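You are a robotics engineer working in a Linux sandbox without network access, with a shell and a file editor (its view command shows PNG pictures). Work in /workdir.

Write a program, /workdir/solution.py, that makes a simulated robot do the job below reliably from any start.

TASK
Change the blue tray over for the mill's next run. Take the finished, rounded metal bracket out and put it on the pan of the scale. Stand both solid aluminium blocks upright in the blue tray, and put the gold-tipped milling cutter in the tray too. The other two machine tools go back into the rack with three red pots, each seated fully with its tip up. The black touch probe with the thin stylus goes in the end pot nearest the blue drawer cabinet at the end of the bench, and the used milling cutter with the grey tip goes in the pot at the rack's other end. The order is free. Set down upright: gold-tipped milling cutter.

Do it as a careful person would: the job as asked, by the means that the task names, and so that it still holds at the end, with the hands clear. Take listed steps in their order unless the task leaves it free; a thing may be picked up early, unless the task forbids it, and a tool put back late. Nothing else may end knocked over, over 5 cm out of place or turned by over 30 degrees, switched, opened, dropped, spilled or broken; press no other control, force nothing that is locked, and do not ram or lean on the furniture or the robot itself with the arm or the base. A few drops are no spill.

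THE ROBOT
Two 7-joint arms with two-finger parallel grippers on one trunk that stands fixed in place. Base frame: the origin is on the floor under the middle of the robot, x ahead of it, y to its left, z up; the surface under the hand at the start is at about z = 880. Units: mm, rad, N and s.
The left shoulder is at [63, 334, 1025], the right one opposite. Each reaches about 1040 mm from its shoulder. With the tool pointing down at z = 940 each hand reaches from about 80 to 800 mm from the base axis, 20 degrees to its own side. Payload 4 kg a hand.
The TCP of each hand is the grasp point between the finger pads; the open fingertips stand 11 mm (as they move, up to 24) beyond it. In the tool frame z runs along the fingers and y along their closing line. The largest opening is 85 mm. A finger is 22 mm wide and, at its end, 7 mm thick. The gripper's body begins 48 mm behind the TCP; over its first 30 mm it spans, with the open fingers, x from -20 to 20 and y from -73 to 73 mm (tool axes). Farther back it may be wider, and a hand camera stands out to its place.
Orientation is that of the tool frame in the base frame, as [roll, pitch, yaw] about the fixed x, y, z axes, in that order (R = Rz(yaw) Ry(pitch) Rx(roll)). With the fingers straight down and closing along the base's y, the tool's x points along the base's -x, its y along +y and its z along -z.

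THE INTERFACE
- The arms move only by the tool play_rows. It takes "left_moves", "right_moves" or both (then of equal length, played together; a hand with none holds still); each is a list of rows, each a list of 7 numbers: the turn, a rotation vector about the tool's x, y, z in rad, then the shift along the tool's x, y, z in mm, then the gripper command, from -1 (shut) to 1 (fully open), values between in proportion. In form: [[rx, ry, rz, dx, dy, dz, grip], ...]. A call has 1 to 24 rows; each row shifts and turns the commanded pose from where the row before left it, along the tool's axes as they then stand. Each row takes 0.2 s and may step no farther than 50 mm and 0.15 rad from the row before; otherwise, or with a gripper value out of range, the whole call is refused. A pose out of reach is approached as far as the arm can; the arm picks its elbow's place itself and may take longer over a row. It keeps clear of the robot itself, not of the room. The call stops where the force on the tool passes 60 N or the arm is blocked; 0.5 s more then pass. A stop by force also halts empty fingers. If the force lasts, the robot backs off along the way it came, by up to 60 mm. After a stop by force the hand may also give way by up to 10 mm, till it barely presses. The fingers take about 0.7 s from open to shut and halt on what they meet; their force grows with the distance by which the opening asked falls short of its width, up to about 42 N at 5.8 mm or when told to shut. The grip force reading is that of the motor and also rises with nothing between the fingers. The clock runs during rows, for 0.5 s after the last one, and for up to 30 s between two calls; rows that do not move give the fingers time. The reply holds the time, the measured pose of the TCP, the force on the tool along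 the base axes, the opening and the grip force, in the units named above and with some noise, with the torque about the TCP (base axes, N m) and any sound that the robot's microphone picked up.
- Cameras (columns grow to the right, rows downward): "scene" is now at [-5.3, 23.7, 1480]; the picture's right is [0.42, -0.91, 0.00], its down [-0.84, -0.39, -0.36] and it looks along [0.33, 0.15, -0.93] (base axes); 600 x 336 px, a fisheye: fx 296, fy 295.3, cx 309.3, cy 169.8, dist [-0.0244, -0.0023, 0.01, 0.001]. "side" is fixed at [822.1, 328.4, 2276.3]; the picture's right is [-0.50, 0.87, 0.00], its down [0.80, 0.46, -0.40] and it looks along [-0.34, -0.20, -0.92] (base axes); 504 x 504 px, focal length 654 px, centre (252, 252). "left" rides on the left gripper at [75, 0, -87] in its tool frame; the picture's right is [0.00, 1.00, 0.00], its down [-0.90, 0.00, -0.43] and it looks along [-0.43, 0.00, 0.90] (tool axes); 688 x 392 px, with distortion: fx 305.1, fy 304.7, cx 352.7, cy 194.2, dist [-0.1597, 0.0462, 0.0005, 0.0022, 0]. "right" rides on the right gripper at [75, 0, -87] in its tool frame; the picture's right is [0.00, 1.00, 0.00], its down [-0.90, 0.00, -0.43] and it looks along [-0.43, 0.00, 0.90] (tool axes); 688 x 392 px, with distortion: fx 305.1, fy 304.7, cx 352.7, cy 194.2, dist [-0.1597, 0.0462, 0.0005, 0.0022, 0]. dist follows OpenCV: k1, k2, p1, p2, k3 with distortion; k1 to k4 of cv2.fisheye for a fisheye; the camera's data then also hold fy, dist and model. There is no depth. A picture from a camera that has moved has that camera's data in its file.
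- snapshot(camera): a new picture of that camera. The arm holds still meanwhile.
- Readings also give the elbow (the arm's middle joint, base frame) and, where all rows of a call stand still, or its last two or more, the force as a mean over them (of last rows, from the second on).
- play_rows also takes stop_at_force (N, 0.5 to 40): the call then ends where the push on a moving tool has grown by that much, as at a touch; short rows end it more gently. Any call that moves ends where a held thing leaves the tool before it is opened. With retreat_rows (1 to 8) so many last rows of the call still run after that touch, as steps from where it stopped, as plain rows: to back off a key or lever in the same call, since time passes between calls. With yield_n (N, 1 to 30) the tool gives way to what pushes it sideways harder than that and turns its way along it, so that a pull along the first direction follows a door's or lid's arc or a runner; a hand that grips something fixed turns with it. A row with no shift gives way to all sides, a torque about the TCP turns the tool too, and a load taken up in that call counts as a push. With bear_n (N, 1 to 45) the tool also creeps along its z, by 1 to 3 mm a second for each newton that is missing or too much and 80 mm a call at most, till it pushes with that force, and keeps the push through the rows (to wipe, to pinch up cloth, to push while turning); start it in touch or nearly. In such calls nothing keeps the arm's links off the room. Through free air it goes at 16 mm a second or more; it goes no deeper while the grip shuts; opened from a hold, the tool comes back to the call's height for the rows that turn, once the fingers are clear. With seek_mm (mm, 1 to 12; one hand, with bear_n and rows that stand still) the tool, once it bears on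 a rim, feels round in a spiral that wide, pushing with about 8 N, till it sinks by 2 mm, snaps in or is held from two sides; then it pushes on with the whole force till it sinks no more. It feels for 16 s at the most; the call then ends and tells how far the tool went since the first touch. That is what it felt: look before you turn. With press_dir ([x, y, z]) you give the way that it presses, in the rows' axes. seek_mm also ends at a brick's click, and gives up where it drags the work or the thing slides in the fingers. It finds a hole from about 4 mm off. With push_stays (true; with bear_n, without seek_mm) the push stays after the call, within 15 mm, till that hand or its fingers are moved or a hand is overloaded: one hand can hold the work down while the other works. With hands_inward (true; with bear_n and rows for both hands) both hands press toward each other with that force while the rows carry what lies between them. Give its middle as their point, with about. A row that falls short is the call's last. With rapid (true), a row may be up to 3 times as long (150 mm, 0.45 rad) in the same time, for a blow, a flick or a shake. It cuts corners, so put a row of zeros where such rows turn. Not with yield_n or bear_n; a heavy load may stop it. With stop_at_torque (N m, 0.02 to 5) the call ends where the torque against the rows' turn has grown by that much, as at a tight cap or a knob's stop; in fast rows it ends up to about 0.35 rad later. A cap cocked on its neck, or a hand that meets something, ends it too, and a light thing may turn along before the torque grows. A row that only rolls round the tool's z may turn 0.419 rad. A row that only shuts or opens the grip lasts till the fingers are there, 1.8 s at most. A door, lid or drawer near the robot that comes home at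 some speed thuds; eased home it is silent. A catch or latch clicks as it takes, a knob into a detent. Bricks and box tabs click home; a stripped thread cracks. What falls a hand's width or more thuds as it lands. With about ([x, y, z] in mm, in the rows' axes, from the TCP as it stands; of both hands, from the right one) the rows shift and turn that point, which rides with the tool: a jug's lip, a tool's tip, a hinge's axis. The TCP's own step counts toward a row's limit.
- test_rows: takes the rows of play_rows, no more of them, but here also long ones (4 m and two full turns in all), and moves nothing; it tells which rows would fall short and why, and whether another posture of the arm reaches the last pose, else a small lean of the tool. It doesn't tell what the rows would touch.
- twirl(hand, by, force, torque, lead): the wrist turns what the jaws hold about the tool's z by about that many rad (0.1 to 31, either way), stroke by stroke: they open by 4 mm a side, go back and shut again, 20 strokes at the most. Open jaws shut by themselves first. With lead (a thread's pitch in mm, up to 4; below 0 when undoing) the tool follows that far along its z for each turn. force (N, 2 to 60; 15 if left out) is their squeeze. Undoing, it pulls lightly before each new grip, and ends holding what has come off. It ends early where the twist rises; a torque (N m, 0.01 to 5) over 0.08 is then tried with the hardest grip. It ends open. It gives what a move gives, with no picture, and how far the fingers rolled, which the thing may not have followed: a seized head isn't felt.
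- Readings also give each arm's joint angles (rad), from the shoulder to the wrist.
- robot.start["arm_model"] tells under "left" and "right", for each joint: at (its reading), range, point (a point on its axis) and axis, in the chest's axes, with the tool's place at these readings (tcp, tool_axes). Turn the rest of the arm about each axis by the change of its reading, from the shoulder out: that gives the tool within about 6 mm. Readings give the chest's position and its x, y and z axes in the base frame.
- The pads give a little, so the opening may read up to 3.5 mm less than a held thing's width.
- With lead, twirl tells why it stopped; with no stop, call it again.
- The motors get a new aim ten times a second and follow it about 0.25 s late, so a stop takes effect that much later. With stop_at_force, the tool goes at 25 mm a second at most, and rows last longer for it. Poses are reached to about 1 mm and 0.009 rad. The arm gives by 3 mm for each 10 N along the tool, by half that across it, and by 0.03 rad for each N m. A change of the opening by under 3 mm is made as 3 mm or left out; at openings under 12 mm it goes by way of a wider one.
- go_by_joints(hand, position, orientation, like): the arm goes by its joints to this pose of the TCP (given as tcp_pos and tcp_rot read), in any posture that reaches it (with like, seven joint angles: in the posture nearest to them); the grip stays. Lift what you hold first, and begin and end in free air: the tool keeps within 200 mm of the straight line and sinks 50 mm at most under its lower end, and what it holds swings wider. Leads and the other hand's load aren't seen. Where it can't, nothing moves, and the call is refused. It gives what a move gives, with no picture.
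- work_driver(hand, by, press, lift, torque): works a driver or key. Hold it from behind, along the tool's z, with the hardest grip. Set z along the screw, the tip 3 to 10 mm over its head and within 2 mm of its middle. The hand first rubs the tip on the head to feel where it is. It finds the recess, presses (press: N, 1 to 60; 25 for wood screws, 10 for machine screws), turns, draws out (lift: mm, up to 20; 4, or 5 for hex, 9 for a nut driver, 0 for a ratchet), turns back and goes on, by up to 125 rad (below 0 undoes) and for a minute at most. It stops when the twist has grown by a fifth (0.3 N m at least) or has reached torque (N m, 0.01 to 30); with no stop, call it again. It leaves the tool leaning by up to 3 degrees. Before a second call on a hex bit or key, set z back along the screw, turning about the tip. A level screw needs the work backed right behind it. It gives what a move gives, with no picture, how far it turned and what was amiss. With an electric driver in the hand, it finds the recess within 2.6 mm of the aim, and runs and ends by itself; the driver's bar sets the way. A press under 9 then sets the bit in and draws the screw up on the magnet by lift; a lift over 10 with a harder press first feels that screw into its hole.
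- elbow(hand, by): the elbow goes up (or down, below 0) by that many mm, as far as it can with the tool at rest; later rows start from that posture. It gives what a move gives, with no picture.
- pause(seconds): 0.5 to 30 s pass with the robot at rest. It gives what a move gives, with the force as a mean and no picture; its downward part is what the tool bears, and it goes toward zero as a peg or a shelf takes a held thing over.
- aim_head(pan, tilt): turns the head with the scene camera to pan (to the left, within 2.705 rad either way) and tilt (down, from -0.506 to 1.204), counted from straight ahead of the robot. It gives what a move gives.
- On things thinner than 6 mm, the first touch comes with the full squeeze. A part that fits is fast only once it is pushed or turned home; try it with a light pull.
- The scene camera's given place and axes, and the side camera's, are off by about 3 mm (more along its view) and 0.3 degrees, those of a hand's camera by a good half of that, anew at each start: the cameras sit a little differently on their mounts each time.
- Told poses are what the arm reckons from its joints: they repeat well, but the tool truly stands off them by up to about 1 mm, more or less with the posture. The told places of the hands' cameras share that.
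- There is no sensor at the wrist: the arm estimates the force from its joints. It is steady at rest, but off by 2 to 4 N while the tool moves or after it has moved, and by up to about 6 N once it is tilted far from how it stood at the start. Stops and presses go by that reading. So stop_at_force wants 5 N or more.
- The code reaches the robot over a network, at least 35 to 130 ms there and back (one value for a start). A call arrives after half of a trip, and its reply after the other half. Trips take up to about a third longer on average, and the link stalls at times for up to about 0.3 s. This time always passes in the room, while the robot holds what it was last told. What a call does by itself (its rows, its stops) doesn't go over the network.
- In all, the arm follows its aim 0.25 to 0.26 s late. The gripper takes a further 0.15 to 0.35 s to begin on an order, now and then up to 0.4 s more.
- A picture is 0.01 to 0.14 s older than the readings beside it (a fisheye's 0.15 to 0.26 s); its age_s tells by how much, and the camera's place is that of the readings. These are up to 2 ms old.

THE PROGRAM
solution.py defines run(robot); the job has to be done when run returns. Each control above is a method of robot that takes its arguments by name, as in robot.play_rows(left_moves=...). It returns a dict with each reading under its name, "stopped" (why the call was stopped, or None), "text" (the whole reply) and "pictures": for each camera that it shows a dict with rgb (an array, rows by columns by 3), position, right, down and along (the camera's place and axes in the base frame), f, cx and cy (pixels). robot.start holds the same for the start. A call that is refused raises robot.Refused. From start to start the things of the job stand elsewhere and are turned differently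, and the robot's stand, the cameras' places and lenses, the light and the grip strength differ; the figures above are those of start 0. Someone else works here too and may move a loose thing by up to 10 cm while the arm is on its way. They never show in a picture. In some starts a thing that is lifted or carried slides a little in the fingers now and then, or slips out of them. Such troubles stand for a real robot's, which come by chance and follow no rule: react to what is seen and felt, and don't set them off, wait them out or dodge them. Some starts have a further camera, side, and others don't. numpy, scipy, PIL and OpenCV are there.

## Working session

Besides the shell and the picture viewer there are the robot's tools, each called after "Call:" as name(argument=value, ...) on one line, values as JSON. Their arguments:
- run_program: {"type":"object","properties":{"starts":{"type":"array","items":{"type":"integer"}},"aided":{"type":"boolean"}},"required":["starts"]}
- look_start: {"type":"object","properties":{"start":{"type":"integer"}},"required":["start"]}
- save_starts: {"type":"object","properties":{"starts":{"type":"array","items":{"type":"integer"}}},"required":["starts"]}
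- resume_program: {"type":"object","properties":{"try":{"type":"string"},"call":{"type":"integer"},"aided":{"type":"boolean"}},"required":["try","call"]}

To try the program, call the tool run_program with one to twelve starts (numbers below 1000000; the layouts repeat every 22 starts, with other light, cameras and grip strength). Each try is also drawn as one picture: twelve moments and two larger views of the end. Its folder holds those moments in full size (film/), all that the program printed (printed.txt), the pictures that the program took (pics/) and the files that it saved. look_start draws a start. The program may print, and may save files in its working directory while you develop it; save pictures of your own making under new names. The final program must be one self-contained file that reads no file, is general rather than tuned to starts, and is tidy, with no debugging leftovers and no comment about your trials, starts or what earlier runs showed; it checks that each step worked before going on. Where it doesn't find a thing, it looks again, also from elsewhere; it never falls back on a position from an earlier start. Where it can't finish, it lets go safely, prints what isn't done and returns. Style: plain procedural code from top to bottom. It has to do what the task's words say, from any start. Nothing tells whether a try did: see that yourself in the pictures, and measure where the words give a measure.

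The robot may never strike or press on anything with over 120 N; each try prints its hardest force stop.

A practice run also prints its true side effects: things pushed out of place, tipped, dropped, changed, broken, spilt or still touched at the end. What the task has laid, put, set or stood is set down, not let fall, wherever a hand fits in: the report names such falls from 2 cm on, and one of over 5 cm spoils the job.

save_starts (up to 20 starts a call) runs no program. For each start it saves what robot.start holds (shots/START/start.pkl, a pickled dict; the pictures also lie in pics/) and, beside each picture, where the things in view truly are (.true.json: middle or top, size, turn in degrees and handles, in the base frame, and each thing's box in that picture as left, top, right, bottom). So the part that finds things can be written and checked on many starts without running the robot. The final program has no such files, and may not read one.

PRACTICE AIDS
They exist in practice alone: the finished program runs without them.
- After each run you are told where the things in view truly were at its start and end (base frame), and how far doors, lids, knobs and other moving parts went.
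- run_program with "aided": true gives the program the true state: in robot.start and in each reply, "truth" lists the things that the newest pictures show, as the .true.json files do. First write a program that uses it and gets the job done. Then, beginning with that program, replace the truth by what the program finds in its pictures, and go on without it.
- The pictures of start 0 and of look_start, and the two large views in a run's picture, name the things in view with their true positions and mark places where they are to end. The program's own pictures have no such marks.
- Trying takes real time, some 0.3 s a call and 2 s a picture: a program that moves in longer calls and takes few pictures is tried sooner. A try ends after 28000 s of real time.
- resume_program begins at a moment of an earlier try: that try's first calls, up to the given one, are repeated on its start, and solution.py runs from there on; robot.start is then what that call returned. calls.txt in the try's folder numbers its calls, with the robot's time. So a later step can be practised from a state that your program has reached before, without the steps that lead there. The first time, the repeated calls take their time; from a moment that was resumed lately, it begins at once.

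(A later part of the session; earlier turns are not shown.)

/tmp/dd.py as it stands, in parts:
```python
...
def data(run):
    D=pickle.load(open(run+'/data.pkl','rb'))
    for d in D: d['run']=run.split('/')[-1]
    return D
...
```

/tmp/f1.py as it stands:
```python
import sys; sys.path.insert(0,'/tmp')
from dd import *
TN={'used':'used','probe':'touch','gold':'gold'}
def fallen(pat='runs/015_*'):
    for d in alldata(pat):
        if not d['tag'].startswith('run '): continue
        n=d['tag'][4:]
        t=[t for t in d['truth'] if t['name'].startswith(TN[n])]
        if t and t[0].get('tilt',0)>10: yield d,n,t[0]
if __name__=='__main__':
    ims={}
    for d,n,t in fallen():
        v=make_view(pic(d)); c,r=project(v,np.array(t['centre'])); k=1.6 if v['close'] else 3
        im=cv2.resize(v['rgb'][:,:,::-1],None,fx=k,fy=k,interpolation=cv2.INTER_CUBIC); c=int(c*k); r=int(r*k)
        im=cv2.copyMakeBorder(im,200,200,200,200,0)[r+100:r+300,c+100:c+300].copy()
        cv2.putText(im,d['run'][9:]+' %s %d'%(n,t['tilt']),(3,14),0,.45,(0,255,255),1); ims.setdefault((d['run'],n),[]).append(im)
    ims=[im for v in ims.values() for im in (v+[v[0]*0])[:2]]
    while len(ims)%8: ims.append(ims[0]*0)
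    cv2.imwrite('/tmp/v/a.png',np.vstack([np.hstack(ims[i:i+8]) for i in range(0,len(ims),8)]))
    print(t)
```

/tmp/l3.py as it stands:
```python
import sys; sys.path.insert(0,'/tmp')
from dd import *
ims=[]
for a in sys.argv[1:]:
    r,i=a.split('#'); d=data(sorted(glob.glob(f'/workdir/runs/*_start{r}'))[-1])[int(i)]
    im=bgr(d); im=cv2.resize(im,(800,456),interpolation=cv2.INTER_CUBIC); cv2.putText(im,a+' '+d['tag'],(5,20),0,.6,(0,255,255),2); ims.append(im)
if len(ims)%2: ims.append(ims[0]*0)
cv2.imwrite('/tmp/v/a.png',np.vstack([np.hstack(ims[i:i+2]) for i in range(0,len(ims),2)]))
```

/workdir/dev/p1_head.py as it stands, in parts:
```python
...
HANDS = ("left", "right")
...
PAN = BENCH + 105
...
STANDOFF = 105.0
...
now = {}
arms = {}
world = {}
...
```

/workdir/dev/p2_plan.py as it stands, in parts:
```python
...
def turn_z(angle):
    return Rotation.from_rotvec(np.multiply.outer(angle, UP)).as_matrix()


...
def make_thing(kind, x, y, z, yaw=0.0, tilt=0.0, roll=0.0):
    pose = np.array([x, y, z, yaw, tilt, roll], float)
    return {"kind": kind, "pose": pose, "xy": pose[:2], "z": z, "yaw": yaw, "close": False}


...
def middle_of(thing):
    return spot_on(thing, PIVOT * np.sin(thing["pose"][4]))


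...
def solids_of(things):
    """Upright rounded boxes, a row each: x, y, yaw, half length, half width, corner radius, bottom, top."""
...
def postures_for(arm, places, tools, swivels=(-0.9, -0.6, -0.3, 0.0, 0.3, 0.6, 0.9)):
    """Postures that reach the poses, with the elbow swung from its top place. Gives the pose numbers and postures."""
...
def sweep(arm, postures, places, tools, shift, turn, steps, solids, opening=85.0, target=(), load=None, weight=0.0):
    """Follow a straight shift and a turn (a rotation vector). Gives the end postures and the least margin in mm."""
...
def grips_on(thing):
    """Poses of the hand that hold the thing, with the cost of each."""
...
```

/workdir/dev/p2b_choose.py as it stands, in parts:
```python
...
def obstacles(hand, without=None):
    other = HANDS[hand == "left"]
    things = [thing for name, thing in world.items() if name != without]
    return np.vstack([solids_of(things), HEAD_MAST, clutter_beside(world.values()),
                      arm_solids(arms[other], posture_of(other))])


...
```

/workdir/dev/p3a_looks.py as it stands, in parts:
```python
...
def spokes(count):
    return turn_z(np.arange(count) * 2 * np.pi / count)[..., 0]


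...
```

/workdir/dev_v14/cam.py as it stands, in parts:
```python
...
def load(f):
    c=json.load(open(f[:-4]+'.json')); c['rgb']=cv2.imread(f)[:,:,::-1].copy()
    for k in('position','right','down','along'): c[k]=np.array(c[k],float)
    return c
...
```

Call:
run_program(starts=[234,235,236,237], aided=true)

```text
start 234: the program ran to its end; ended at 916 s after 349 calls; force stops 0; side effects: none; picture: runs/016_start234/film.png
truly, at the start (base frame, mm): milled bracket middle [675.0, -200.0, 932.0], turned 90.0 degrees; parts scale pan top [685.0, 330.0, 985.0], turned 90.0 degrees; aluminium block middle [421.0, 115.0, 930.0], turned 91.0 degrees; parts tray top [675.0, -200.0, 884.0], turned 92.0 degrees; aluminium block middle [563.0, 37.0, 930.0], turned 85.0 degrees; used milling cutter middle [906.0, -171.0, 951.0], turned -116.0 degrees; right tool rack pot top [390.0, -80.0, 892.0], turned 90.0 degrees; touch probe middle [853.0, -45.0, 958.0], turned -139.0 degrees; left tool rack pot top [390.0, -320.0, 892.0], turned 90.0 degrees; gold-tipped milling cutter middle [390.0, -200.0, 964.0], turned 90.0 degrees; oil brush middle [430.0, -550.0, 979.0], turned 90.0 degrees
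truly, at the end (base frame, mm): milled bracket middle [711.0, 272.0, 1033.0], turned 60.0 degrees; parts scale pan top [685.0, 330.0, 985.0], turned 90.0 degrees; aluminium block middle [676.0, -299.0, 934.0], turned 1.0 degrees; parts tray top [675.0, -200.0, 884.0], turned 92.0 degrees; aluminium block middle [657.0, -102.0, 934.0], turned 2.0 degrees; used milling cutter middle [391.0, -81.0, 964.0], turned -26.0 degrees; right tool rack pot top [390.0, -80.0, 892.0], turned 90.0 degrees; touch probe middle [942.0, -145.0, 906.0], turned -140.0 degrees; left tool rack pot top [390.0, -320.0, 892.0], turned 90.0 degrees; gold-tipped milling cutter middle [637.0, -200.0, 955.0], turned 64.0 degrees; oil brush middle [430.0, -550.0, 979.0], turned 90.0 degrees; brush pot middle [430.0, -550.0, 935.0], turned 90.0 degrees
truly, parts that move: parts scale tare button slides from 0 (shut) to 2 (open) mm: -0 at the start, -0 to -0 on the way, -0 at the end; height gauge slider slides from 0 (shut) to 160 (open) mm: 2.3 at the start, 2.3 to 2.3 on the way, 2.3 at the end
212    !! stop move stopped in row 6 (left hand): the held thing left the tool; the commanded pose is now the measured one
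212    !! lost bracket [715.74  40.1  938.87   3.09  -0.    -0.  ]
547    !! stop move stopped in row 6 (right hand): the held thing left the tool; the commanded pose is now the measured one
547    !! lost gold [ 388.39 -198.53  952.6    -0.     -0.      0.  ]
764    !! stop move stopped in row 14 (right hand): the held thing left the tool; the commanded pose is now the measured one
764    !! lost probe [ 853.06  -43.5  1060.1     0.     -0.01    0.  ]
844    !! stop move stopped in row 11 (left hand): the held thing left the tool; the commanded pose is now the measured one
844    !! lost probe [ 854.86  -35.47 1014.1     0.     -0.     -0.  ]
897      !! fallen probe score 0.41 share 1.00 [894.19 -84.11 921.38  -0.9    1.77   0.  ] err [-47.81  60.89  66.38]
Not done: probe
sim 916 s, real 1031 s, 65 pictures brr brl fir ser brl brl gor gor usr prr prl

start 235: the program ran to its end; ended at 454 s after 198 calls; force stops 0; side effects: none; picture: runs/016_start235/film.png
truly, at the start (base frame, mm): milled bracket middle [470.0, -150.0, 932.0], turned 90.0 degrees; parts scale pan top [480.0, 380.0, 985.0], turned 90.0 degrees; aluminium block middle [255.0, 115.0, 930.0], turned 90.0 degrees; parts tray top [470.0, -150.0, 884.0], turned 92.0 degrees; aluminium block middle [425.0, 115.0, 930.0], turned 90.0 degrees; used milling cutter middle [650.0, -100.0, 951.0], turned 90.0 degrees; right tool rack pot top [240.0, -30.0, 892.0], turned 90.0 degrees; touch probe middle [605.0, 115.0, 958.0], turned 90.0 degrees; left tool rack pot top [240.0, -270.0, 892.0], turned 90.0 degrees; gold-tipped milling cutter middle [240.0, -150.0, 964.0], turned 90.0 degrees; parts tray middle [470.0, -150.0, 910.0], turned 92.0 degrees; parts scale middle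 [500.0, 380.0, 1090.0], turned 90.0 degrees; oil brush middle [280.0, -500.0, 979.0], turned 90.0 degrees; oil dish middle [450.0, -480.0, 898.0], turned 90.0 degrees; brush pot middle [280.0, -500.0, 935.0], turned 90.0 degrees
truly, at the end (base frame, mm): milled bracket middle [484.0, 375.0, 1033.0], turned 89.0 degrees; parts scale pan top [480.0, 380.0, 985.0], turned 90.0 degrees; aluminium block middle [467.0, -52.0, 934.0], turned 3.0 degrees; parts tray top [470.0, -150.0, 884.0], turned 92.0 degrees; aluminium block middle [476.0, -249.0, 934.0], turned 1.0 degrees; used milling cutter middle [240.0, -31.0, 964.0], turned 90.0 degrees; right tool rack pot top [240.0, -30.0, 892.0], turned 90.0 degrees; touch probe middle [242.0, -270.0, 971.0], turned 150.0 degrees; left tool rack pot top [240.0, -270.0, 892.0], turned 90.0 degrees; gold-tipped milling cutter middle [432.0, -152.0, 955.0], turned 2.0 degrees; oil brush middle [280.0, -500.0, 979.0], turned 90.0 degrees; measuring jug middle [300.0, -700.0, 952.0], turned 110.0 degrees; brush pot middle [280.0, -500.0, 935.0], turned 90.0 degrees; lid middle [310.0, -910.0, 1063.0], turned 90.0 degrees
truly, parts that move: height gauge slider slides from 0 (shut) to 160 (open) mm: 0.5 at the start, 0.5 to 0.5 on the way, 0.5 at the end; parts scale tare button slides from 0 (shut) to 2 (open) mm: -0 at the start, -0 to -0 on the way, -0 at the end
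The tray is changed over.
sim 454 s, real 408 s, 38 pictures brl fir ser usl prr gor

start 236: the program ran to its end; ended at 628 s after 248 calls; force stops 0; side effects: none; picture: runs/016_start236/film.png
truly, at the start (base frame, mm): milled bracket middle [527.0, -50.0, 932.0], turned 90.0 degrees; parts scale pan top [537.0, 480.0, 985.0], turned 90.0 degrees; aluminium block middle [291.0, 416.0, 930.0], turned 124.0 degrees; parts tray top [527.0, -50.0, 884.0], turned 92.0 degrees; aluminium block middle [499.0, 242.0, 930.0], turned 27.0 degrees; used milling cutter middle [755.0, 21.0, 951.0], turned 103.0 degrees; right tool rack pot top [240.0, 70.0, 892.0], turned 90.0 degrees; touch probe middle [671.0, 275.0, 958.0], turned 179.0 degrees; left tool rack pot top [240.0, -170.0, 892.0], turned 90.0 degrees; gold-tipped milling cutter middle [240.0, -50.0, 964.0], turned 90.0 degrees; parts tray middle [527.0, -50.0, 910.0], turned 92.0 degrees; oil brush middle [280.0, -400.0, 979.0], turned 90.0 degrees; brush pot middle [280.0, -400.0, 935.0], turned 90.0 degrees; oil dish middle [450.0, -380.0, 898.0], turned 90.0 degrees; parts scale middle [557.0, 480.0, 1090.0], turned 90.0 degrees
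truly, at the end (base frame, mm): milled bracket middle [532.0, 467.0, 1033.0], turned 89.0 degrees; parts scale pan top [537.0, 480.0, 985.0], turned 90.0 degrees; aluminium block middle [526.0, 47.0, 934.0], turned -177.0 degrees; parts tray top [527.0, -50.0, 884.0], turned 92.0 degrees; aluminium block middle [535.0, -145.0, 934.0], turned 2.0 degrees; used milling cutter middle [240.0, 69.0, 964.0], turned 13.0 degrees; right tool rack pot top [240.0, 70.0, 892.0], turned 90.0 degrees; touch probe middle [241.0, -169.0, 971.0], turned 30.0 degrees; left tool rack pot top [240.0, -170.0, 892.0], turned 90.0 degrees; gold-tipped milling cutter middle [525.0, -51.0, 955.0], turned 92.0 degrees; lid middle [310.0, -810.0, 1063.0], turned 90.0 degrees; measuring jug middle [300.0, -600.0, 952.0], turned 110.0 degrees; oil brush middle [280.0, -400.0, 979.0], turned 90.0 degrees; coolant concentrate bottle middle [310.0, -810.0, 974.0], turned 90.0 degrees; brush pot middle [280.0, -400.0, 935.0], turned 90.0 degrees
truly, parts that move: height gauge slider slides from 0 (shut) to 160 (open) mm: 2.3 at the start, 2.3 to 2.3 on the way, 2.3 at the end; parts scale tare button slides from 0 (shut) to 2 (open) mm: -0 at the start, -0 to -0 on the way, -0 at the end
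The tray is changed over.
sim 628 s, real 604 s, 44 pictures brl usl sel ser fil gol prl

start 237: the program ran to its end; ended at 495 s after 214 calls; force stops 0; side effects: none; picture: runs/016_start237/film.png
truly, at the start (base frame, mm): milled bracket middle [567.0, -200.0, 932.0], turned 90.0 degrees; parts scale pan top [577.0, 330.0, 985.0], turned 90.0 degrees; aluminium block middle [290.0, 139.0, 930.0], turned 43.0 degrees; parts tray top [567.0, -200.0, 884.0], turned 92.0 degrees; aluminium block middle [454.0, 65.0, 930.0], turned -179.0 degrees; used milling cutter middle [753.0, -130.0, 951.0], turned -178.0 degrees; right tool rack pot top [290.0, -80.0, 892.0], turned 90.0 degrees; touch probe middle [641.0, 62.0, 958.0], turned 169.0 degrees; left tool rack pot top [290.0, -320.0, 892.0], turned 90.0 degrees; gold-tipped milling cutter middle [290.0, -200.0, 964.0], turned 90.0 degrees; parts tray middle [567.0, -200.0, 910.0], turned 92.0 degrees; oil brush middle [330.0, -550.0, 979.0], turned 90.0 degrees; parts scale middle [597.0, 330.0, 1090.0], turned 90.0 degrees; brush pot middle [330.0, -550.0, 935.0], turned 90.0 degrees; oil dish middle [500.0, -530.0, 898.0], turned 90.0 degrees
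truly, at the end (base frame, mm): milled bracket middle [578.0, 331.0, 1033.0], turned -91.0 degrees; parts scale pan top [577.0, 330.0, 985.0], turned 90.0 degrees; aluminium block middle [568.0, -297.0, 934.0], turned 1.0 degrees; parts tray top [567.0, -200.0, 884.0], turned 92.0 degrees; aluminium block middle [564.0, -103.0, 934.0], turned -179.0 degrees; used milling cutter middle [289.0, -78.0, 964.0], turned 92.0 degrees; right tool rack pot top [290.0, -80.0, 892.0], turned 90.0 degrees; touch probe middle [292.0, -321.0, 971.0], turned 109.0 degrees; left tool rack pot top [290.0, -320.0, 892.0], turned 90.0 degrees; gold-tipped milling cutter middle [569.0, -199.0, 955.0], turned 92.0 degrees; oil brush middle [330.0, -550.0, 979.0], turned 90.0 degrees; brush pot middle [330.0, -550.0, 935.0], turned 90.0 degrees; measuring jug middle [350.0, -750.0, 952.0], turned 110.0 degrees
truly, parts that move: height gauge slider slides from 0 (shut) to 160 (open) mm: 2.3 at the start, 2.3 to 2.3 on the way, 2.3 at the end; parts scale tare button slides from 0 (shut) to 2 (open) mm: -0 at the start, -0 to -0 on the way, -0 at the end
The tray is changed over.
sim 495 s, real 436 s, 38 pictures brl fir ser usr prl gor
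```

```bash
cd /workdir/runs/016_start234; grep -v ' near \| also ' log.txt | cut -c1-190 | sed -n '14,200p'
```

```text
50      discover second block score 0.65 share 0.99 [568.7   36.22 880.     1.47   0.     0.  ] err [ 5.7  -0.78  0.  ]
50      discover used score 0.51 share 1.00 [ 915.8  -174.04  880.      0.      0.      0.  ] err [ 9.8  -3.04  0.  ]
50      discover bracket score 0.45 share 1.00 [ 679.84 -200.64  884.     -1.53    0.      0.  ] err [ 4.84 -0.64  0.  ]
50    closer look tray
86   pic 5 right look_closely tray
86      far tray score 0.87 share 0.96 [ 674.56 -199.25  880.      1.61    0.      0.  ] err [-0.44  0.75  0.  ]
94 == bracket right lean 0.52 [701.4  -79.18 722.96  42.28 972.   880.    -1.61   4.71] merit -5
135   pic 6 right look_closely bracket
135      far bracket score 0.58 share 1.00 [ 674.07 -199.02  884.     -1.58    0.      0.  ] err [-0.93  0.98  0.  ]
145      down [ 673.8 -207.2  963.3] F [-1.2, 0.7, 0.1] w 85.2 0.1  
145   pic 7 right look_closely bracket
147      shut [ 674.3 -207.4  963.3] F [0.2, 0.7, 0.3] w 16.1 44.5  
150      move [ 674.6 -207.7 1050.3] F [-0.8, -0.2, -10.9] w 16.1 44.2  
152      move [ 690.4  -83.5 1050.9] F [-1.8, -1.1, -9.0] w 16.1 44.7  
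155      move [ 712.7   42.6 1051.9] F [-0.4, -0.4, -11.3] w 16.1 44.4  
157      move [713.2  42.7 979.4] F [-0.1, 0.2, -9.3] w 16.1 44.7  
158      move [713.1  42.6 980. ] F [-0.3, 0.2, -9.3] w 16.1 44.5  
161      move [711.7  42.5 963.6] F [-1.2, 0.0, -6.7] w 16.1 45.3 stopped in row 10 (right hand): the force on the tool changed by as much as was asked; the commanded pose now lies on the ro
162      move [711.6  42.2 963.5] F [0.3, 0.7, -4.3] w 16.1 44.3 stopped in row 4 (right hand): the force on the tool changed by as much as was asked; the commanded pose now lies on the row'
165      open [710.8  42.8 962. ] F [-0.4, -0.2, 0.8] w 37.5 0.0  
170   pic 8 right look_closely bracket
170      far bracket score 0.56 share 1.00 [717.14  42.59 880.     3.1    0.     0.  ] err [0.14 0.59 0.  ]
183   pic 9 scene survey 
183      far probe score 0.49 share 1.00 [862.58 -47.08 880.     0.     0.     0.  ] err [ 9.58 -2.08  0.  ]
183 == bracket left lean 0.52 [ 713.93  156.69  710.71  270.79 1017.    985.      1.1     8.07] merit 4
198   pic 10 left look_closely bracket
198      far bracket score 0.56 share 1.00 [716.52  39.62 880.     3.07   0.     0.  ] err [-0.48 -2.38  0.  ]
207      down [707.7  40.9 959.4] F [0.3, -1.3, -0.2] w 85.2 0.1  
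207   pic 11 left look_closely bracket
210      shut [708.3  41.4 959.8] F [1.6, 0.6, 0.2] w 16.1 44.6  
212      move [ 708.    40.7 1018.7] F [-0.2, 0.3, 0.7] w 0.0 36.2 stopped in row 6 (left hand): the held thing left the tool; the commanded pose is now the measured one 
212    !! stop move stopped in row 6 (left hand): the held thing left the tool; the commanded pose is now the measured one
212    !! lost bracket [715.74  40.1  938.87   3.09  -0.    -0.  ]
214      open [ 708.    40.7 1018.5] F [-0.4, -0.1, 1.0] w 38.1 0.1  
218   pic 12 left look_closely bracket
218      far bracket score 0.57 share 1.00 [716.24  38.08 880.     3.05   0.     0.  ] err [-0.76 -2.92  0.  ]
232   pic 13 scene survey 
232      far probe score 0.48 share 1.00 [862.58 -46.72 880.     0.     0.     0.  ] err [ 9.58 -1.72  0.  ]
232 == first block right lean 0.68 [ 551.15  -92.02  677.19 -297.87 1012.    884.     -1.56    5.64] merit 6
247   pic 14 right look_closely first block
247      far first block score 0.73 share 1.00 [420.69 115.85 880.     1.58   0.     0.  ] err [-0.31  0.85  0.  ]
256      down [421.4 115.4 966.3] F [-1.3, -0.6, 0.4] w 85.2 0.1  
256   pic 15 right look_closely first block
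258      shut [420.9 115.2 966.2] F [0.4, 1.5, -0.4] w 70.1 44.6  
261      move [ 421.5  114.7 1091.9] F [-0.9, 0.0, -24.6] w 70.1 44.7  
265      move [ 550.2  -90.8 1103.5] F [-1.2, 0.9, -25.7] w 70.1 44.5  
268      move [ 675.7 -299.6 1096.3] F [-1.2, 0.2, -23.6] w 70.1 44.5  
268   pic 16 scene deliver first block
271      move [ 678.5 -298.1  991.5] F [-0.2, 0.2, -21.2] w 70.1 44.1  
272      move [ 677.5 -298.8  990.6] F [0.1, 0.5, -22.4] w 70.1 44.5  
274      move [ 677.2 -299.4  981.7] F [1.0, -0.3, -11.4] w 70.1 44.5 stopped in row 7 (right hand): the force on the tool changed by as much as was asked; the commanded pose now lies on the
275      move [ 678.1 -299.   979. ] F [-0.1, -1.3, -12.1] w 70.1 44.3 stopped in row 6 (right hand): the force on the tool changed by as much as was asked; the commanded pose now lies on th
277      move [ 678.  -299.1  979. ] F [1.1, -0.6, -14.2] w 70.1 44.8 stopped in row 4 (right hand): the force on the tool changed by as much as was asked; the commanded pose now lies on the
279      open [ 677.7 -299.1  979. ] F [-1.0, -1.3, 1.8] w 85.2 0.2  
282   pic 17 right look_closely first block
282      far first block score 0.77 share 1.00 [ 675.56 -297.92  884.      0.02    0.      0.  ] err [-0.44  1.08  0.  ]
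293   pic 18 scene survey 
293      far probe score 0.48 share 1.00 [862.94 -46.72 880.     0.     0.     0.  ] err [ 9.94 -1.72  0.  ]
293 == second block right lean 0.68 [ 612.77  -33.09  656.83 -102.39 1003.    884.     -1.43    8.73] merit -2
306   pic 19 right look_closely second block
306      far second block score 0.67 share 1.00 [562.19  37.41 880.     1.47   0.     0.  ] err [-0.81  0.41  0.  ]
315      down [562.   37.4 966.3] F [-1.6, -0.6, 0.6] w 85.2 0.3  
315   pic 20 right look_closely second block
317      shut [562.9  36.3 966.4] F [-2.9, -1.6, -0.3] w 70.1 44.8  
321      move [ 562.1   37.6 1089.5] F [-1.7, -0.2, -24.9] w 70.1 44.4  
323      move [ 608.9  -33.7 1085.4] F [-1.1, 1.6, -23.1] w 70.1 44.8  
325      move [ 655.7 -102.5 1091.3] F [-1.5, -0.4, -23.2] w 70.1 44.9  
325   pic 21 scene deliver second block
328      move [ 656.8 -103.   991.1] F [-0.8, -0.9, -21.7] w 70.1 44.3  
329      move [ 655.6 -102.3  990.6] F [-0.4, -0.3, -22.4] w 70.1 44.8  
332      move [ 656.5 -102.6  970.5] F [-0.1, -1.6, -13.7] w 70.1 44.7 stopped in row 12 (right hand): the force on the tool changed by as much as was asked; the commanded pose now lies on t
335      open [ 655.8 -103.4  964.4] F [-0.9, 0.3, 1.6] w 85.2 0.1  
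337   pic 22 right look_closely second block
337      far second block score 0.79 share 1.00 [ 655.93 -101.06  884.      0.04    0.      0.  ] err [-1.07  0.94  0.  ]
348   pic 23 scene survey 
348      far probe score 0.48 share 1.00 [862.76 -46.72 880.     0.     0.     0.  ] err [ 9.76 -1.72  0.  ]
348      far second block score 0.57 share 0.94 [ 662.93 -105.19  884.      0.03    0.      0.  ] err [ 5.93 -3.19  0.  ]
348 == bracket left lean 0.78 [ 713.48  154.43  710.71  270.79 1017.    985.      1.14    8.14] merit 12
364   pic 24 left look_closely bracket
364      far bracket score 0.59 share 1.00 [715.91  39.03 880.     3.06   0.     0.  ] err [-1.09 -1.97  0.  ]
373      down [708.   40.2 959.6] F [-1.3, -1.6, -1.2] w 85.2 0.1  
373   pic 25 left look_closely bracket
376   pic 26 left look_closely bracket
376      far bracket score 0.57 share 1.00 [716.07  39.54 880.     3.06   0.     0.  ] err [-0.93 -1.46  0.  ]
385      down [708.4  39.8 960.7] F [0.2, -2.5, 0.2] w 85.2 0.1  
385   pic 27 left look_closely bracket
388   pic 28 left look_closely bracket
388      far bracket score 0.58 share 1.00 [716.35  39.54 880.     3.06   0.     0.  ] err [-0.65 -1.46  0.  ]
397      down [708.9  39.5 960.3] F [-0.1, -2.6, -0.8] w 85.2 0.1  
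397   pic 29 left look_closely bracket
414   pic 30 scene survey 
414      far probe score 0.48 share 1.00 [862.58 -46.72 880.     0.     0.     0.  ] err [ 9.58 -1.72  0.  ]
414      far second block score 0.57 share 0.94 [ 662.93 -104.59  884.      0.04    0.      0.  ] err [ 5.93 -2.59  0.  ]
414      far bracket score 0.42 share 1.00 [723.96  39.46 880.     3.08   0.     0.  ] err [ 6.96 -1.54  0.  ]
414 == bracket left lean 0.78 [ 716.42  155.16  710.71  270.79 1017.    985.      1.12    8.11] merit 4
433   pic 31 left look_closely bracket
433      far bracket score 0.58 share 1.00 [716.02  39.54 880.     3.07   0.     0.  ] err [-0.98 -1.46  0.  ]
442      down [708.1  39.1 960.6] F [-0.3, -1.0, -0.6] w 85.2 0.1  
442   pic 32 left look_closely bracket
445   pic 33 left look_closely bracket
445      far bracket score 0.58 share 1.00 [716.35  39.87 880.     3.06   0.     0.  ] err [-0.65 -1.13  0.  ]
455      down [708.6  40.4 960.3] F [0.7, -1.9, -0.8] w 85.2 0.1  
455   pic 34 left look_closely bracket
458      shut [708.5  40.7 959.8] F [-0.8, -1.0, 0.9] w 16.1 44.8  
462      move [ 708.    40.4 1097.2] F [0.5, -2.6, -12.6] w 16.1 44.8  
464      move [ 706.7  152.3 1096.8] F [1.4, -2.6, -10.9] w 16.1 44.8  
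467      move [ 705.6  264.4 1096.4] F [0.3, -1.2, -10.3] w 16.1 45.0  
468      move [ 706.6  263.2 1085.3] F [-0.1, -2.0, -9.8] w 16.1 44.5  
468      move [ 706.2  265.  1083.7] F [0.8, -1.8, -10.8] w 16.1 44.3  
471      move [ 705.8  264.4 1064.9] F [0.7, -0.7, -9.4] w 16.1 44.5 stopped in row 12 (left hand): the force on the tool changed by as much as was asked; the commanded pose now lies on the 
473      open [ 706.3  264.7 1065. ] F [-0.1, -2.9, -1.7] w 38.4 0.1  
477   pic 35 left look_closely bracket
477      far bracket score 0.55 share 1.00 [711.56 271.72 985.    -2.1    0.     0.  ] err [ 0.56 -0.28  0.  ]
497   pic 36 scene survey 
497      far probe score 0.48 share 1.00 [862.58 -46.72 880.     0.     0.     0.  ] err [ 9.58 -1.72  0.  ]
497      far second block score 0.57 share 0.94 [ 662.63 -104.89  884.      0.04    0.      0.  ] err [ 5.63 -2.89  0.  ]
497 == gold right lean 0.62 [ 514.14 -201.71  634.47 -200.59  972.    884.      0.04    4.35] merit 4
534   pic 37 right look_closely gold
534      far gold score 0.53 share 1.00 [ 389.6  -199.31  893.      0.      0.      0.  ] err [-0.4   0.69  0.  ]
543      down [ 389.5 -199.8  978.3] F [-1.2, 0.1, 0.8] w 85.2 0.0  
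543   pic 38 right look_closely gold
545      shut [ 389.8 -199.6  978.4] F [-2.8, -4.4, 3.8] w 43.1 43.9  
547      move [ 388.8 -199.2 1038. ] F [-0.7, 0.1, -1.6] w 23.6 1.9 stopped in row 6 (right hand): the held thing left the tool; the commanded pose is now the measured one 
547    !! stop move stopped in row 6 (right hand): the held thing left the tool; the commanded pose is now the measured one
547    !! lost gold [ 388.39 -198.53  952.6    -0.     -0.      0.  ]
549      open [ 388.8 -199.1 1038.2] F [-0.3, 0.2, -1.5] w 63.9 0.1  
553   pic 39 right look_closely gold
553      far gold score 0.50 share 1.00 [ 388.02 -197.94  893.     -0.      0.      0.  ] err [-0.98  1.06  0.  ]
560   pic 40 scene survey 
560      far probe score 0.49 share 1.00 [862.76 -46.72 880.     0.     0.     0.  ] err [ 9.76 -1.72  0.  ]
560      far second block score 0.57 share 0.94 [ 662.93 -105.09  884.      0.04    0.      0.  ] err [ 5.93 -3.09  0.  ]
560 == gold right lean 0.62 [ 511.24 -199.21  634.47 -200.48  972.    884.     -0.49    5.03] merit 3
598   pic 41 right look_closely gold
598      far gold score 0.62 share 1.00 [ 388.02 -197.94  893.     -0.      0.      0.  ] err [-0.98  1.06  0.  ]
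606      down [ 388.6 -198.4  978.6] F [-1.6, -0.2, 0.0] w 85.2 0.0  
606   pic 42 right look_closely gold
609      shut [ 388.6 -198.3  978.3] F [-0.9, 0.3, 0.0] w 42.8 44.0  
611      move [ 388.4 -198.2 1058. ] F [-1.6, 0.2, -9.2] w 42.8 44.1  
613      move [ 511.7 -199.4 1055.9] F [-2.8, -0.7, -9.2] w 42.8 43.9  
616      move [ 635.8 -200.5 1057.4] F [-2.4, -1.3, -8.8] w 42.8 44.1  
616   pic 43 scene deliver gold
616   pic 44 right look_at_load gold
616      load gold score 0.57 share 0.85 [ 634.45 -200.57  972.68    1.08    0.      0.  ] err [-0.55  0.43  0.68]
616      tip gold score 0.40 share 1.00 [ 632.31 -202.38  972.68    1.08    0.02    0.  ] err [-2.69 -1.38  0.68]
618      move [ 635.7 -201.3  988.9] F [-1.1, 0.0, -6.8] w 42.8 44.0  
619      move [ 636.3 -199.3  988.8] F [-1.9, -0.4, -6.9] w 42.8 44.7  
622      move [ 636.4 -199.9  969.8] F [-2.0, -0.3, -4.0] w 42.8 44.1 stopped in row 11 (right hand): the force on the tool changed by as much as was asked; the commanded pose now lies on th
624      open [ 635.8 -199.8  970.2] F [-1.7, -0.6, 0.9] w 63.9 0.0  
628   pic 45 right look_closely gold
628      far gold score 0.52 share 1.00 [ 636.45 -198.3   884.      1.08    0.      0.  ] err [-0.55  1.7   0.  ]
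637   pic 46 scene survey 
637      far probe score 0.48 share 1.00 [862.76 -46.72 880.     0.     0.     0.  ] err [ 9.76 -1.72  0.  ]
637      far second block score 0.57 share 0.94 [ 662.93 -104.79  884.      0.04    0.      0.  ] err [ 5.93 -2.79  0.  ]
637 == used right lean 0.95 [ 654.36 -128.38  392.92  -82.72 1016.    893.      1.57    5.76] merit -3
652   pic 47 right look_closely rack
652      far rack score 0.64 share 0.54 [ 389.6  -198.91  880.      1.57    0.      0.  ] err [-0.4   1.09  0.  ]
662   pic 48 right look_closely used
662      far used score 0.70 share 1.00 [ 905.34 -169.84  880.      0.      0.      0.  ] err [-0.66  1.16  0.  ]
670      down [ 905.6 -170.3  964. ] F [-1.6, -0.9, 0.1] w 85.2 0.2  
670   pic 49 right look_closely used
673      shut [ 905.7 -170.9  964.3] F [-1.8, -2.7, 0.1] w 42.5 44.7  
676      move [ 906.  -170.7 1099.6] F [-2.0, -0.7, -8.6] w 42.5 44.4  
679      move [ 647.4 -123.1 1099.7] F [-1.4, -1.5, -8.8] w 41.5 41.7  
682      move [ 390.9  -79.4 1101.2] F [-1.3, -0.8, -9.9] w 41.5 42.1  
682   pic 50 right look_at_load used
682      load used score 0.65 share 0.87 [ 390.32  -78.43 1011.92    1.57    0.      0.  ] err [-0.68  0.57  0.92]
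682      tip used score 0.42 share 1.00 [ 389.6   -75.14 1011.92    1.57   -0.03    0.  ] err [-1.4   3.86  0.92]
684      move [ 390.1  -80.2 1034.2] F [-1.9, -0.2, -9.4] w 41.5 41.9  
685      move [ 390.2  -79.3 1036. ] F [-1.6, 0.0, -9.9] w 41.5 42.1  
691      move [390.5 -81.1 981.8] F [-0.9, -1.6, -6.9] w 41.5 42.2 stopped in row 9 (right hand): the force on the tool changed by as much as was asked; the commanded pose now lies on the ro
693      open [390.5 -80.9 981.7] F [-1.2, -0.7, -0.7] w 63.9 0.0  
696   pic 51 right look_closely used
696      far used score 0.66 share 1.00 [390.31 -79.61 893.     1.58   0.     0.  ] err [-0.69  1.39  0.  ]
708   pic 52 scene survey 
708      far probe score 0.48 share 1.00 [862.94 -46.72 880.     0.     0.     0.  ] err [ 9.94 -1.72  0.  ]
708      far second block score 0.57 share 0.94 [ 662.03 -105.09  884.      0.04    0.      0.  ] err [ 5.03 -3.09  0.  ]
708 == probe right lean 0.95 [ 626.13 -182.82  389.69 -318.91 1058.    893.     -1.57    6.81] merit -14
738   pic 53 right look_closely rack
738      far rack score 0.63 share 0.58 [ 389.6  -198.91  880.      1.57    0.      0.  ] err [-0.4   1.09  0.  ]
749   pic 54 right look_closely probe
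749      far probe score 0.58 share 1.00 [852.04 -43.95 880.     0.     0.     0.  ] err [-0.96  1.05  0.  ]
758      down [852.4 -44.  964. ] F [-1.4, 0.1, 0.2] w 84.9 0.0  
758   pic 55 right look_closely probe
760      shut [852.7 -44.9 964.3] F [1.0, -1.1, 0.1] w 42.5 44.7  
764      move [ 852.7  -44.5 1144.4] F [-1.6, -0.9, -0.2] w 1.6 2.4 stopped in row 14 (right hand): the held thing left the tool; the commanded pose is now the measured one 
764    !! stop move stopped in row 14 (right hand): the held thing left the tool; the commanded pose is now the measured one
764    !! lost probe [ 853.06  -43.5  1060.1     0.     -0.01    0.  ]
```

View /workdir/runs/016_start234/film.png

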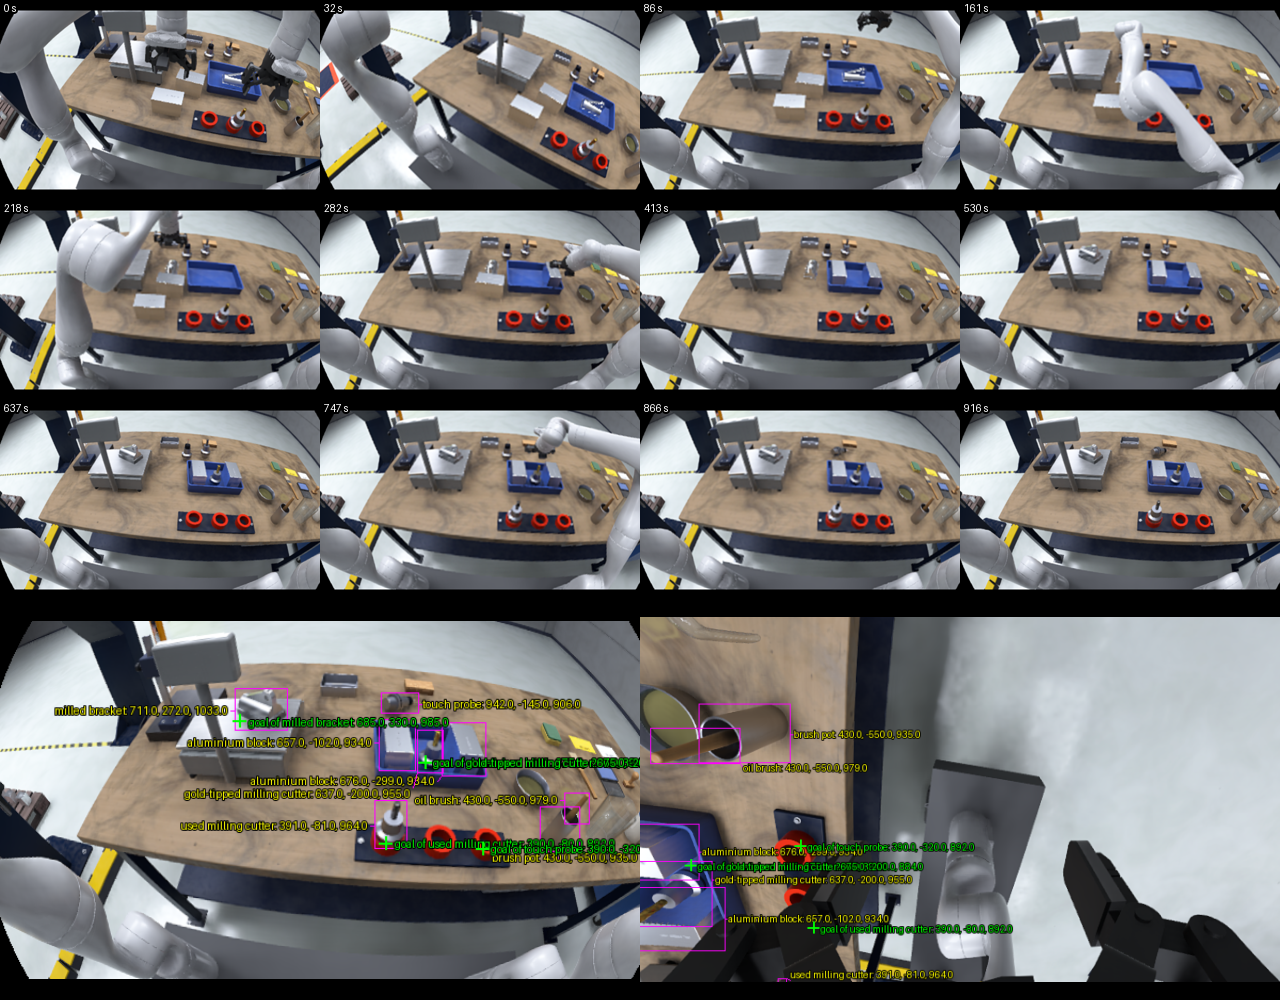

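```bash
cd /workdir/runs/016_start234; grep -A1 'pic \(7\|11\|25\|27\|29\|32\|34\) ' log.txt | grep near | cut -c1-160; grep -v ' also ' log.txt | cut -c1-170 | sed -n '/^764 /,$p' | grep -v 'near \(scale\|tray\|rack\|gold\|first\|second\|used\|bracket\)'; python3 /tmp/l3.py 234#25 234#34 234#63 234#64
```

```text
145      near bracket score 0.60 share 0.96 [ 674.41 -197.    884.     -1.57    0.      0.  ] err [-0.59  3.    0.  ]
207      near bracket score 0.53 share 0.94 [716.36  40.74 880.     3.1    0.     0.  ] err [-0.64 -1.26  0.  ]
373      near bracket score 0.53 share 0.98 [722.63  39.37 880.     3.07   0.     0.  ] err [ 5.63 -1.63  0.  ]
385      near bracket score 0.53 share 0.98 [721.34  39.54 880.     3.07   0.     0.  ] err [ 4.34 -1.46  0.  ]
397      near bracket score 0.53 share 0.98 [722.12  39.54 880.     3.07   0.     0.  ] err [ 5.12 -1.46  0.  ]
442      near bracket score 0.53 share 0.98 [722.29  39.54 880.     3.07   0.     0.  ] err [ 5.29 -1.46  0.  ]
455      near bracket score 0.57 share 0.89 [716.19  39.7  880.     3.07   0.     0.  ] err [-0.81 -1.3   0.  ]
764      move [ 852.7  -44.5 1144.4] F [-1.6, -0.9, -0.2] w 1.6 2.4 stopped in row 14 (right hand): the held thing left the tool; the commanded pose is now the measured o
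764    !! stop move stopped in row 14 (right hand): the held thing left the tool; the commanded pose is now the measured one
764    !! lost probe [ 853.06  -43.5  1060.1     0.     -0.01    0.  ]
766      open [ 852.9  -44.8 1144.4] F [-1.5, -1.2, 0.4] w 64.5 0.1  
770   pic 56 right look_closely probe
770      near probe score 0.58 share 1.00 [855.54 -33.59 880.     0.     0.     0.  ] err [-0.46  1.41  0.  ]
770      far probe score 0.58 share 1.00 [855.54 -33.59 880.     0.     0.     0.  ] err [-0.46  1.41  0.  ]
781   pic 57 scene survey 
781      near probe score 0.45 share 1.00 [865.98 -36.35 880.     0.     0.     0.  ] err [ 9.98 -1.35  0.  ]
781      far probe score 0.45 share 1.00 [865.98 -36.35 880.     0.     0.     0.  ] err [ 9.98 -1.35  0.  ]
781      far second block score 0.57 share 0.94 [ 662.33 -105.09  884.      0.04    0.      0.  ] err [ 5.33 -3.09  0.  ]
781 == probe left lean 1.15 [ 622.71 -176.25  389.89 -318.91 1058.    893.     -1.57    6.81] merit -10
816   pic 58 left look_closely rack
816      far rack score 0.59 share 0.49 [ 388.26 -199.58  880.      1.57    0.      0.  ] err [-1.74  0.42  0.  ]
829   pic 59 left look_closely probe
829      near probe score 0.60 share 1.00 [855.03 -35.44 880.     0.     0.     0.  ] err [-0.97 -0.44  0.  ]
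829      far probe score 0.60 share 1.00 [855.03 -35.44 880.     0.     0.     0.  ] err [-0.97 -0.44  0.  ]
838      down [855.8 -34.8 962.7] F [0.7, -3.6, -2.4] w 85.2 0.1  
838   pic 60 left look_closely probe
838      near probe score 0.52 share 1.00 [855.28 -35.69 880.     0.     0.     0.  ] err [-0.72 -0.69  0.  ]
841      shut [855.7 -34.7 962.9] F [0.4, -1.2, -2.1] w 41.9 44.3  
844      move [ 854.9  -34.3 1097. ] F [1.0, -0.9, -1.5] w 0.3 1.8 stopped in row 11 (left hand): the held thing left the tool; the commanded pose is now the measured one
844    !! stop move stopped in row 11 (left hand): the held thing left the tool; the commanded pose is now the measured one
844    !! lost probe [ 854.86  -35.47 1014.1     0.     -0.     -0.  ]
846      open [ 855.1  -33.9 1097.4] F [1.0, -0.9, -1.1] w 63.5 0.2  
850   pic 61 left look_closely probe
850      near probe score 0.01 share 1.00 [867.59 -31.4  880.     0.     0.     0.  ] err [-74.41 113.6   25.  ]
850      far probe score 0.15 share 0.19 [759.69  56.68 880.     0.     0.     0.  ] err [-182.31  201.68   25.  ]
867   pic 62 scene survey 
867      near probe score -0.09 share 0.99 [832.3  -49.03 880.     0.     0.     0.  ] err [-109.7    95.97   25.  ]
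867      far probe score 0.10 share 0.82 [770.98 -91.93 884.     0.     0.     0.  ] err [-171.02   53.07   29.  ]
867      discover probe score 0.16 share 0.98 [ 351.49 -126.15  880.      0.      0.      0.  ] err [-590.51   18.85   25.  ]
867      far second block score 0.55 share 0.94 [ 662.93 -104.59  884.      0.04    0.      0.  ] err [ 5.93 -2.59  0.  ]
867    closer look probe
879   pic 63 right look_closely probe
879      near probe score -0.09 share 1.00 [855.41 -53.82 880.     0.     0.     0.  ] err [-86.59  91.18  25.  ]
879      far probe score 0.13 share 1.00 [989.76  85.99 880.     0.     0.     0.  ] err [ 47.76 230.99  25.  ]
897   pic 64 right find_fallen probe
897      !! fallen probe score 0.41 share 1.00 [894.19 -84.11 921.38  -0.9    1.77   0.  ] err [-47.81  60.89  66.38]
```

View /tmp/v/a.png

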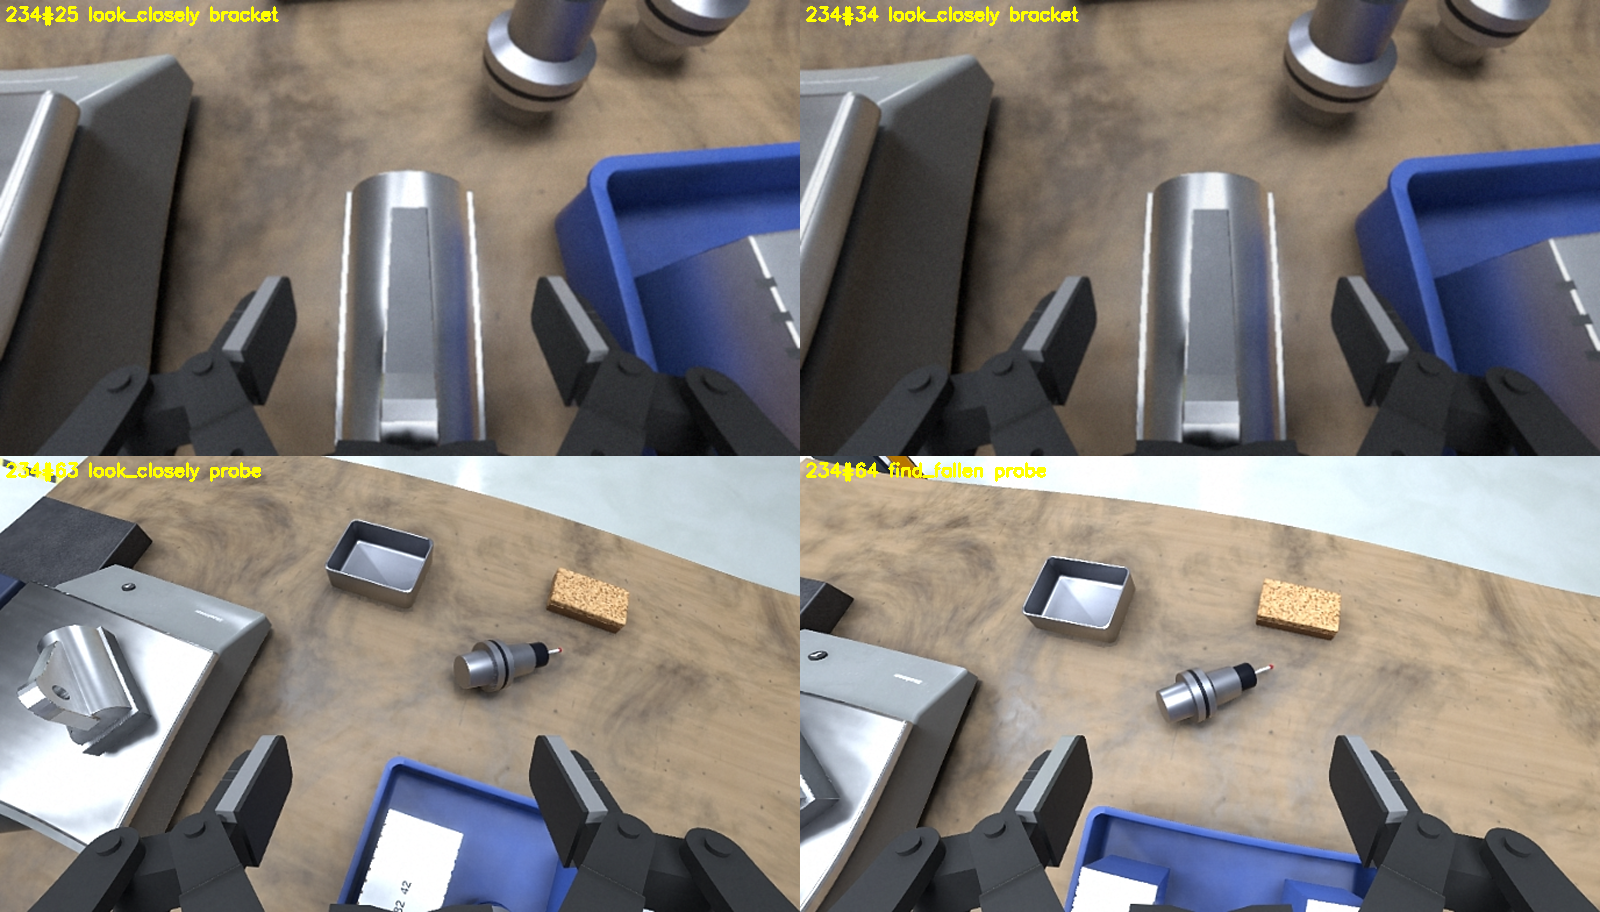

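```bash
cd /tmp; cat > f9.py <<'E'
import sys; sys.path.insert(0,'/tmp')
from f1 import *
import time
TP=pickle.load(open('/tmp/TP.pkl','rb'))
def cases():
    for d,n,t in [x for x in fallen() if x[0]['cam']=='scene' and x[2]['tilt']>40]:
        first=[e for e in data('/workdir/runs/'+d['run']) if e['tag'].startswith('look_closely')][1]
        world.clear(); world.update(first['world']); now.update(d['now'])
        world['bracket']=make_thing('bracket',*world['scale']['xy'],PAN,1.57)
        world[n]=make_thing(n,*TP[d['run'],n]); yield d['run'][9:],n
    D=data('/workdir/runs/016_start234'); d=D[64]; world.clear(); world.update(d['world']); now.update(D[62]['now'])
    world['probe']=make_thing('probe',894.19,-84.11,921.38,-0.9,1.77); yield '234','probe'
if __name__=='__main__':
  for r,n in cases():
    thing=world[n]; out=[]
    for hand in HANDS:
        arm=arms[hand]; solids=obstacles(hand,n)
        places,tools,costs=grips_on(thing); back=STANDOFF*tools[:,:,2]
        grip,above=postures_for(arm,places-back,tools)
        if not len(grip): out.append('noIK'); continue
        m=[sweep(arm,above,(places-back)[grip],tools[grip],back[grip],np.zeros(3),4,s,60,solids_of([thing]))[1] for s in (solids,solids[:0])]
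        out.append('%d/%d %.0f(%d) %.0f(%d)'%(len(set(grip)),len(grip),m[0].max(),(m[0]>8).sum(),m[1].max(),(m[1]>8).sum()))
    print(r,n,thing['pose'][[0,1,3,4]],out)
E
python3 f9.py
```

```text
220 used [675.29 -66.56   2.61   1.83] ['35/424 -9(0) 16(50)', '27/308 -9(0) 16(64)']
220 probe [870.95 329.03   4.69   1.8 ] ['7/83 -2(0) -2(0)', '7/79 -3(0) -2(0)']
220 gold [ 303.37 -233.7     4.97    1.85] ['noIK', '26/269 -7(0) 16(50)']
221 used [531.95  -8.98   1.58   0.82] ['19/208 5(0) 45(192)', '23/260 5(0) 45(246)']
221 probe [454.32   4.09   3.12   0.91] ['24/238 15(87) 46(224)', '24/249 15(82) 46(220)']
221 gold [376.95 -63.72   0.11   1.05] ['25/272 49(184) 49(256)', '29/323 49(276) 49(313)']
222 used [ 749.42 -161.43    5.56    1.85] ['noIK', '1/11 -62(0) -4(0)']
222 gold [ 389.71 -242.96    5.28    1.85] ['noIK', '23/202 -10(0) 16(44)']
223 probe [ 340.4  -150.59    1.53    1.57] ['31/322 2(0) 25(211)', '25/249 2(0) 25(175)']
223 gold [ 334.95 -364.53    0.84    1.85] ['21/239 16(58) 16(58)', '22/195 16(44) 16(44)']
225 used [352.92 -69.81   2.81   1.5 ] ['30/334 -1(0) 28(216)', '26/278 -4(0) 28(225)']
225 probe [703.32 160.74   0.36   1.8 ] ['noIK', 'noIK']
225 gold [504.12 -80.65   1.62   1.83] ['27/273 -3(0) 20(157)', '13/118 -3(0) 20(51)']
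226 used [534.75  -0.62   2.92   1.85] ['26/302 -3(0) 20(156)', '25/272 -3(0) 20(164)']
226 probe [ 460.16 -194.57    5.87    1.27] ['3/37 1(0) 28(37)', '24/240 1(0) 40(233)']
226 gold [ 353.54 -116.6     3.44    1.5 ] ['26/297 3(0) 28(218)', '26/279 3(0) 27(98)']
227 probe [654.61 257.54   0.11   1.8 ] ['noIK', 'noIK']
228 used [ 351.54 -182.74    2.82    1.5 ] ['28/327 -4(0) 28(241)', '28/291 -4(0) 27(148)']
234 probe [894.19 -84.11  -0.9    1.77] ['noIK', 'noIK']
```

```bash
cd /tmp; cat > f10.py <<'E'
from f9 import *
ims=[]
for r,n in cases():
    im=np.full((300,300,3),255,np.uint8); c=middle_of(world[n])
    def px(p): return np.stack([150-(p[...,1]-c[1])/2,150-(p[...,0]-c[0])/2],-1).astype(np.int32)
    for m,t in world.items():
        for x,y,yaw,hx,hy,co,lo,top in solids_of([t]):
            P=np.array([[hx,hy],[-hx,hy],[-hx,-hy],[hx,-hy]]) if not co else hx*spokes(16)[:,:2]
            cv2.polylines(im,[px(P@turn_z(yaw)[:2,:2].T+[x,y])],True,(0,0,255) if m==n else (0,0,0))
    cv2.putText(im,'%s %s %.2f'%(r,n,world[n]['pose'][4]),(3,14),0,.5,(255,0,0),1); cv2.rectangle(im,(0,0),(299,299),(99,99,99)); ims.append(im)
while len(ims)%5: ims.append(ims[0]*0)
cv2.imwrite('/tmp/v/a.png',np.vstack([np.hstack(ims[i:i+5]) for i in range(0,len(ims),5)]))
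E
python3 f10.py; cd /workdir/runs; grep -H '!! lost' 01[1-46]*/log.txt | cut -c1-130
```

```text
014_start201/log.txt:123    !! lost bracket [472.25   3.16 951.8   -1.58  -0.     0.  ]
014_start209/log.txt:128    !! lost bracket [ 469.8  -119.15  953.38   -1.58   -0.      0.  ]
014_start209/log.txt:460    !! lost probe [ 237.82 -270.91  955.57   -2.63   -0.      0.  ]
014_start209/log.txt:461    !! lost probe [ 238.06 -271.69  955.47   -2.62   -0.01    0.01]
014_start209/log.txt:519    !! lost gold [ 240.61 -151.77  968.69    3.14    0.01   -0.  ]
016_start234/log.txt:212    !! lost bracket [715.74  40.1  938.87   3.09  -0.    -0.  ]
016_start234/log.txt:547    !! lost gold [ 388.39 -198.53  952.6    -0.     -0.      0.  ]
016_start234/log.txt:764    !! lost probe [ 853.06  -43.5  1060.1     0.     -0.01    0.  ]
016_start234/log.txt:844    !! lost probe [ 854.86  -35.47 1014.1     0.     -0.     -0.  ]
```

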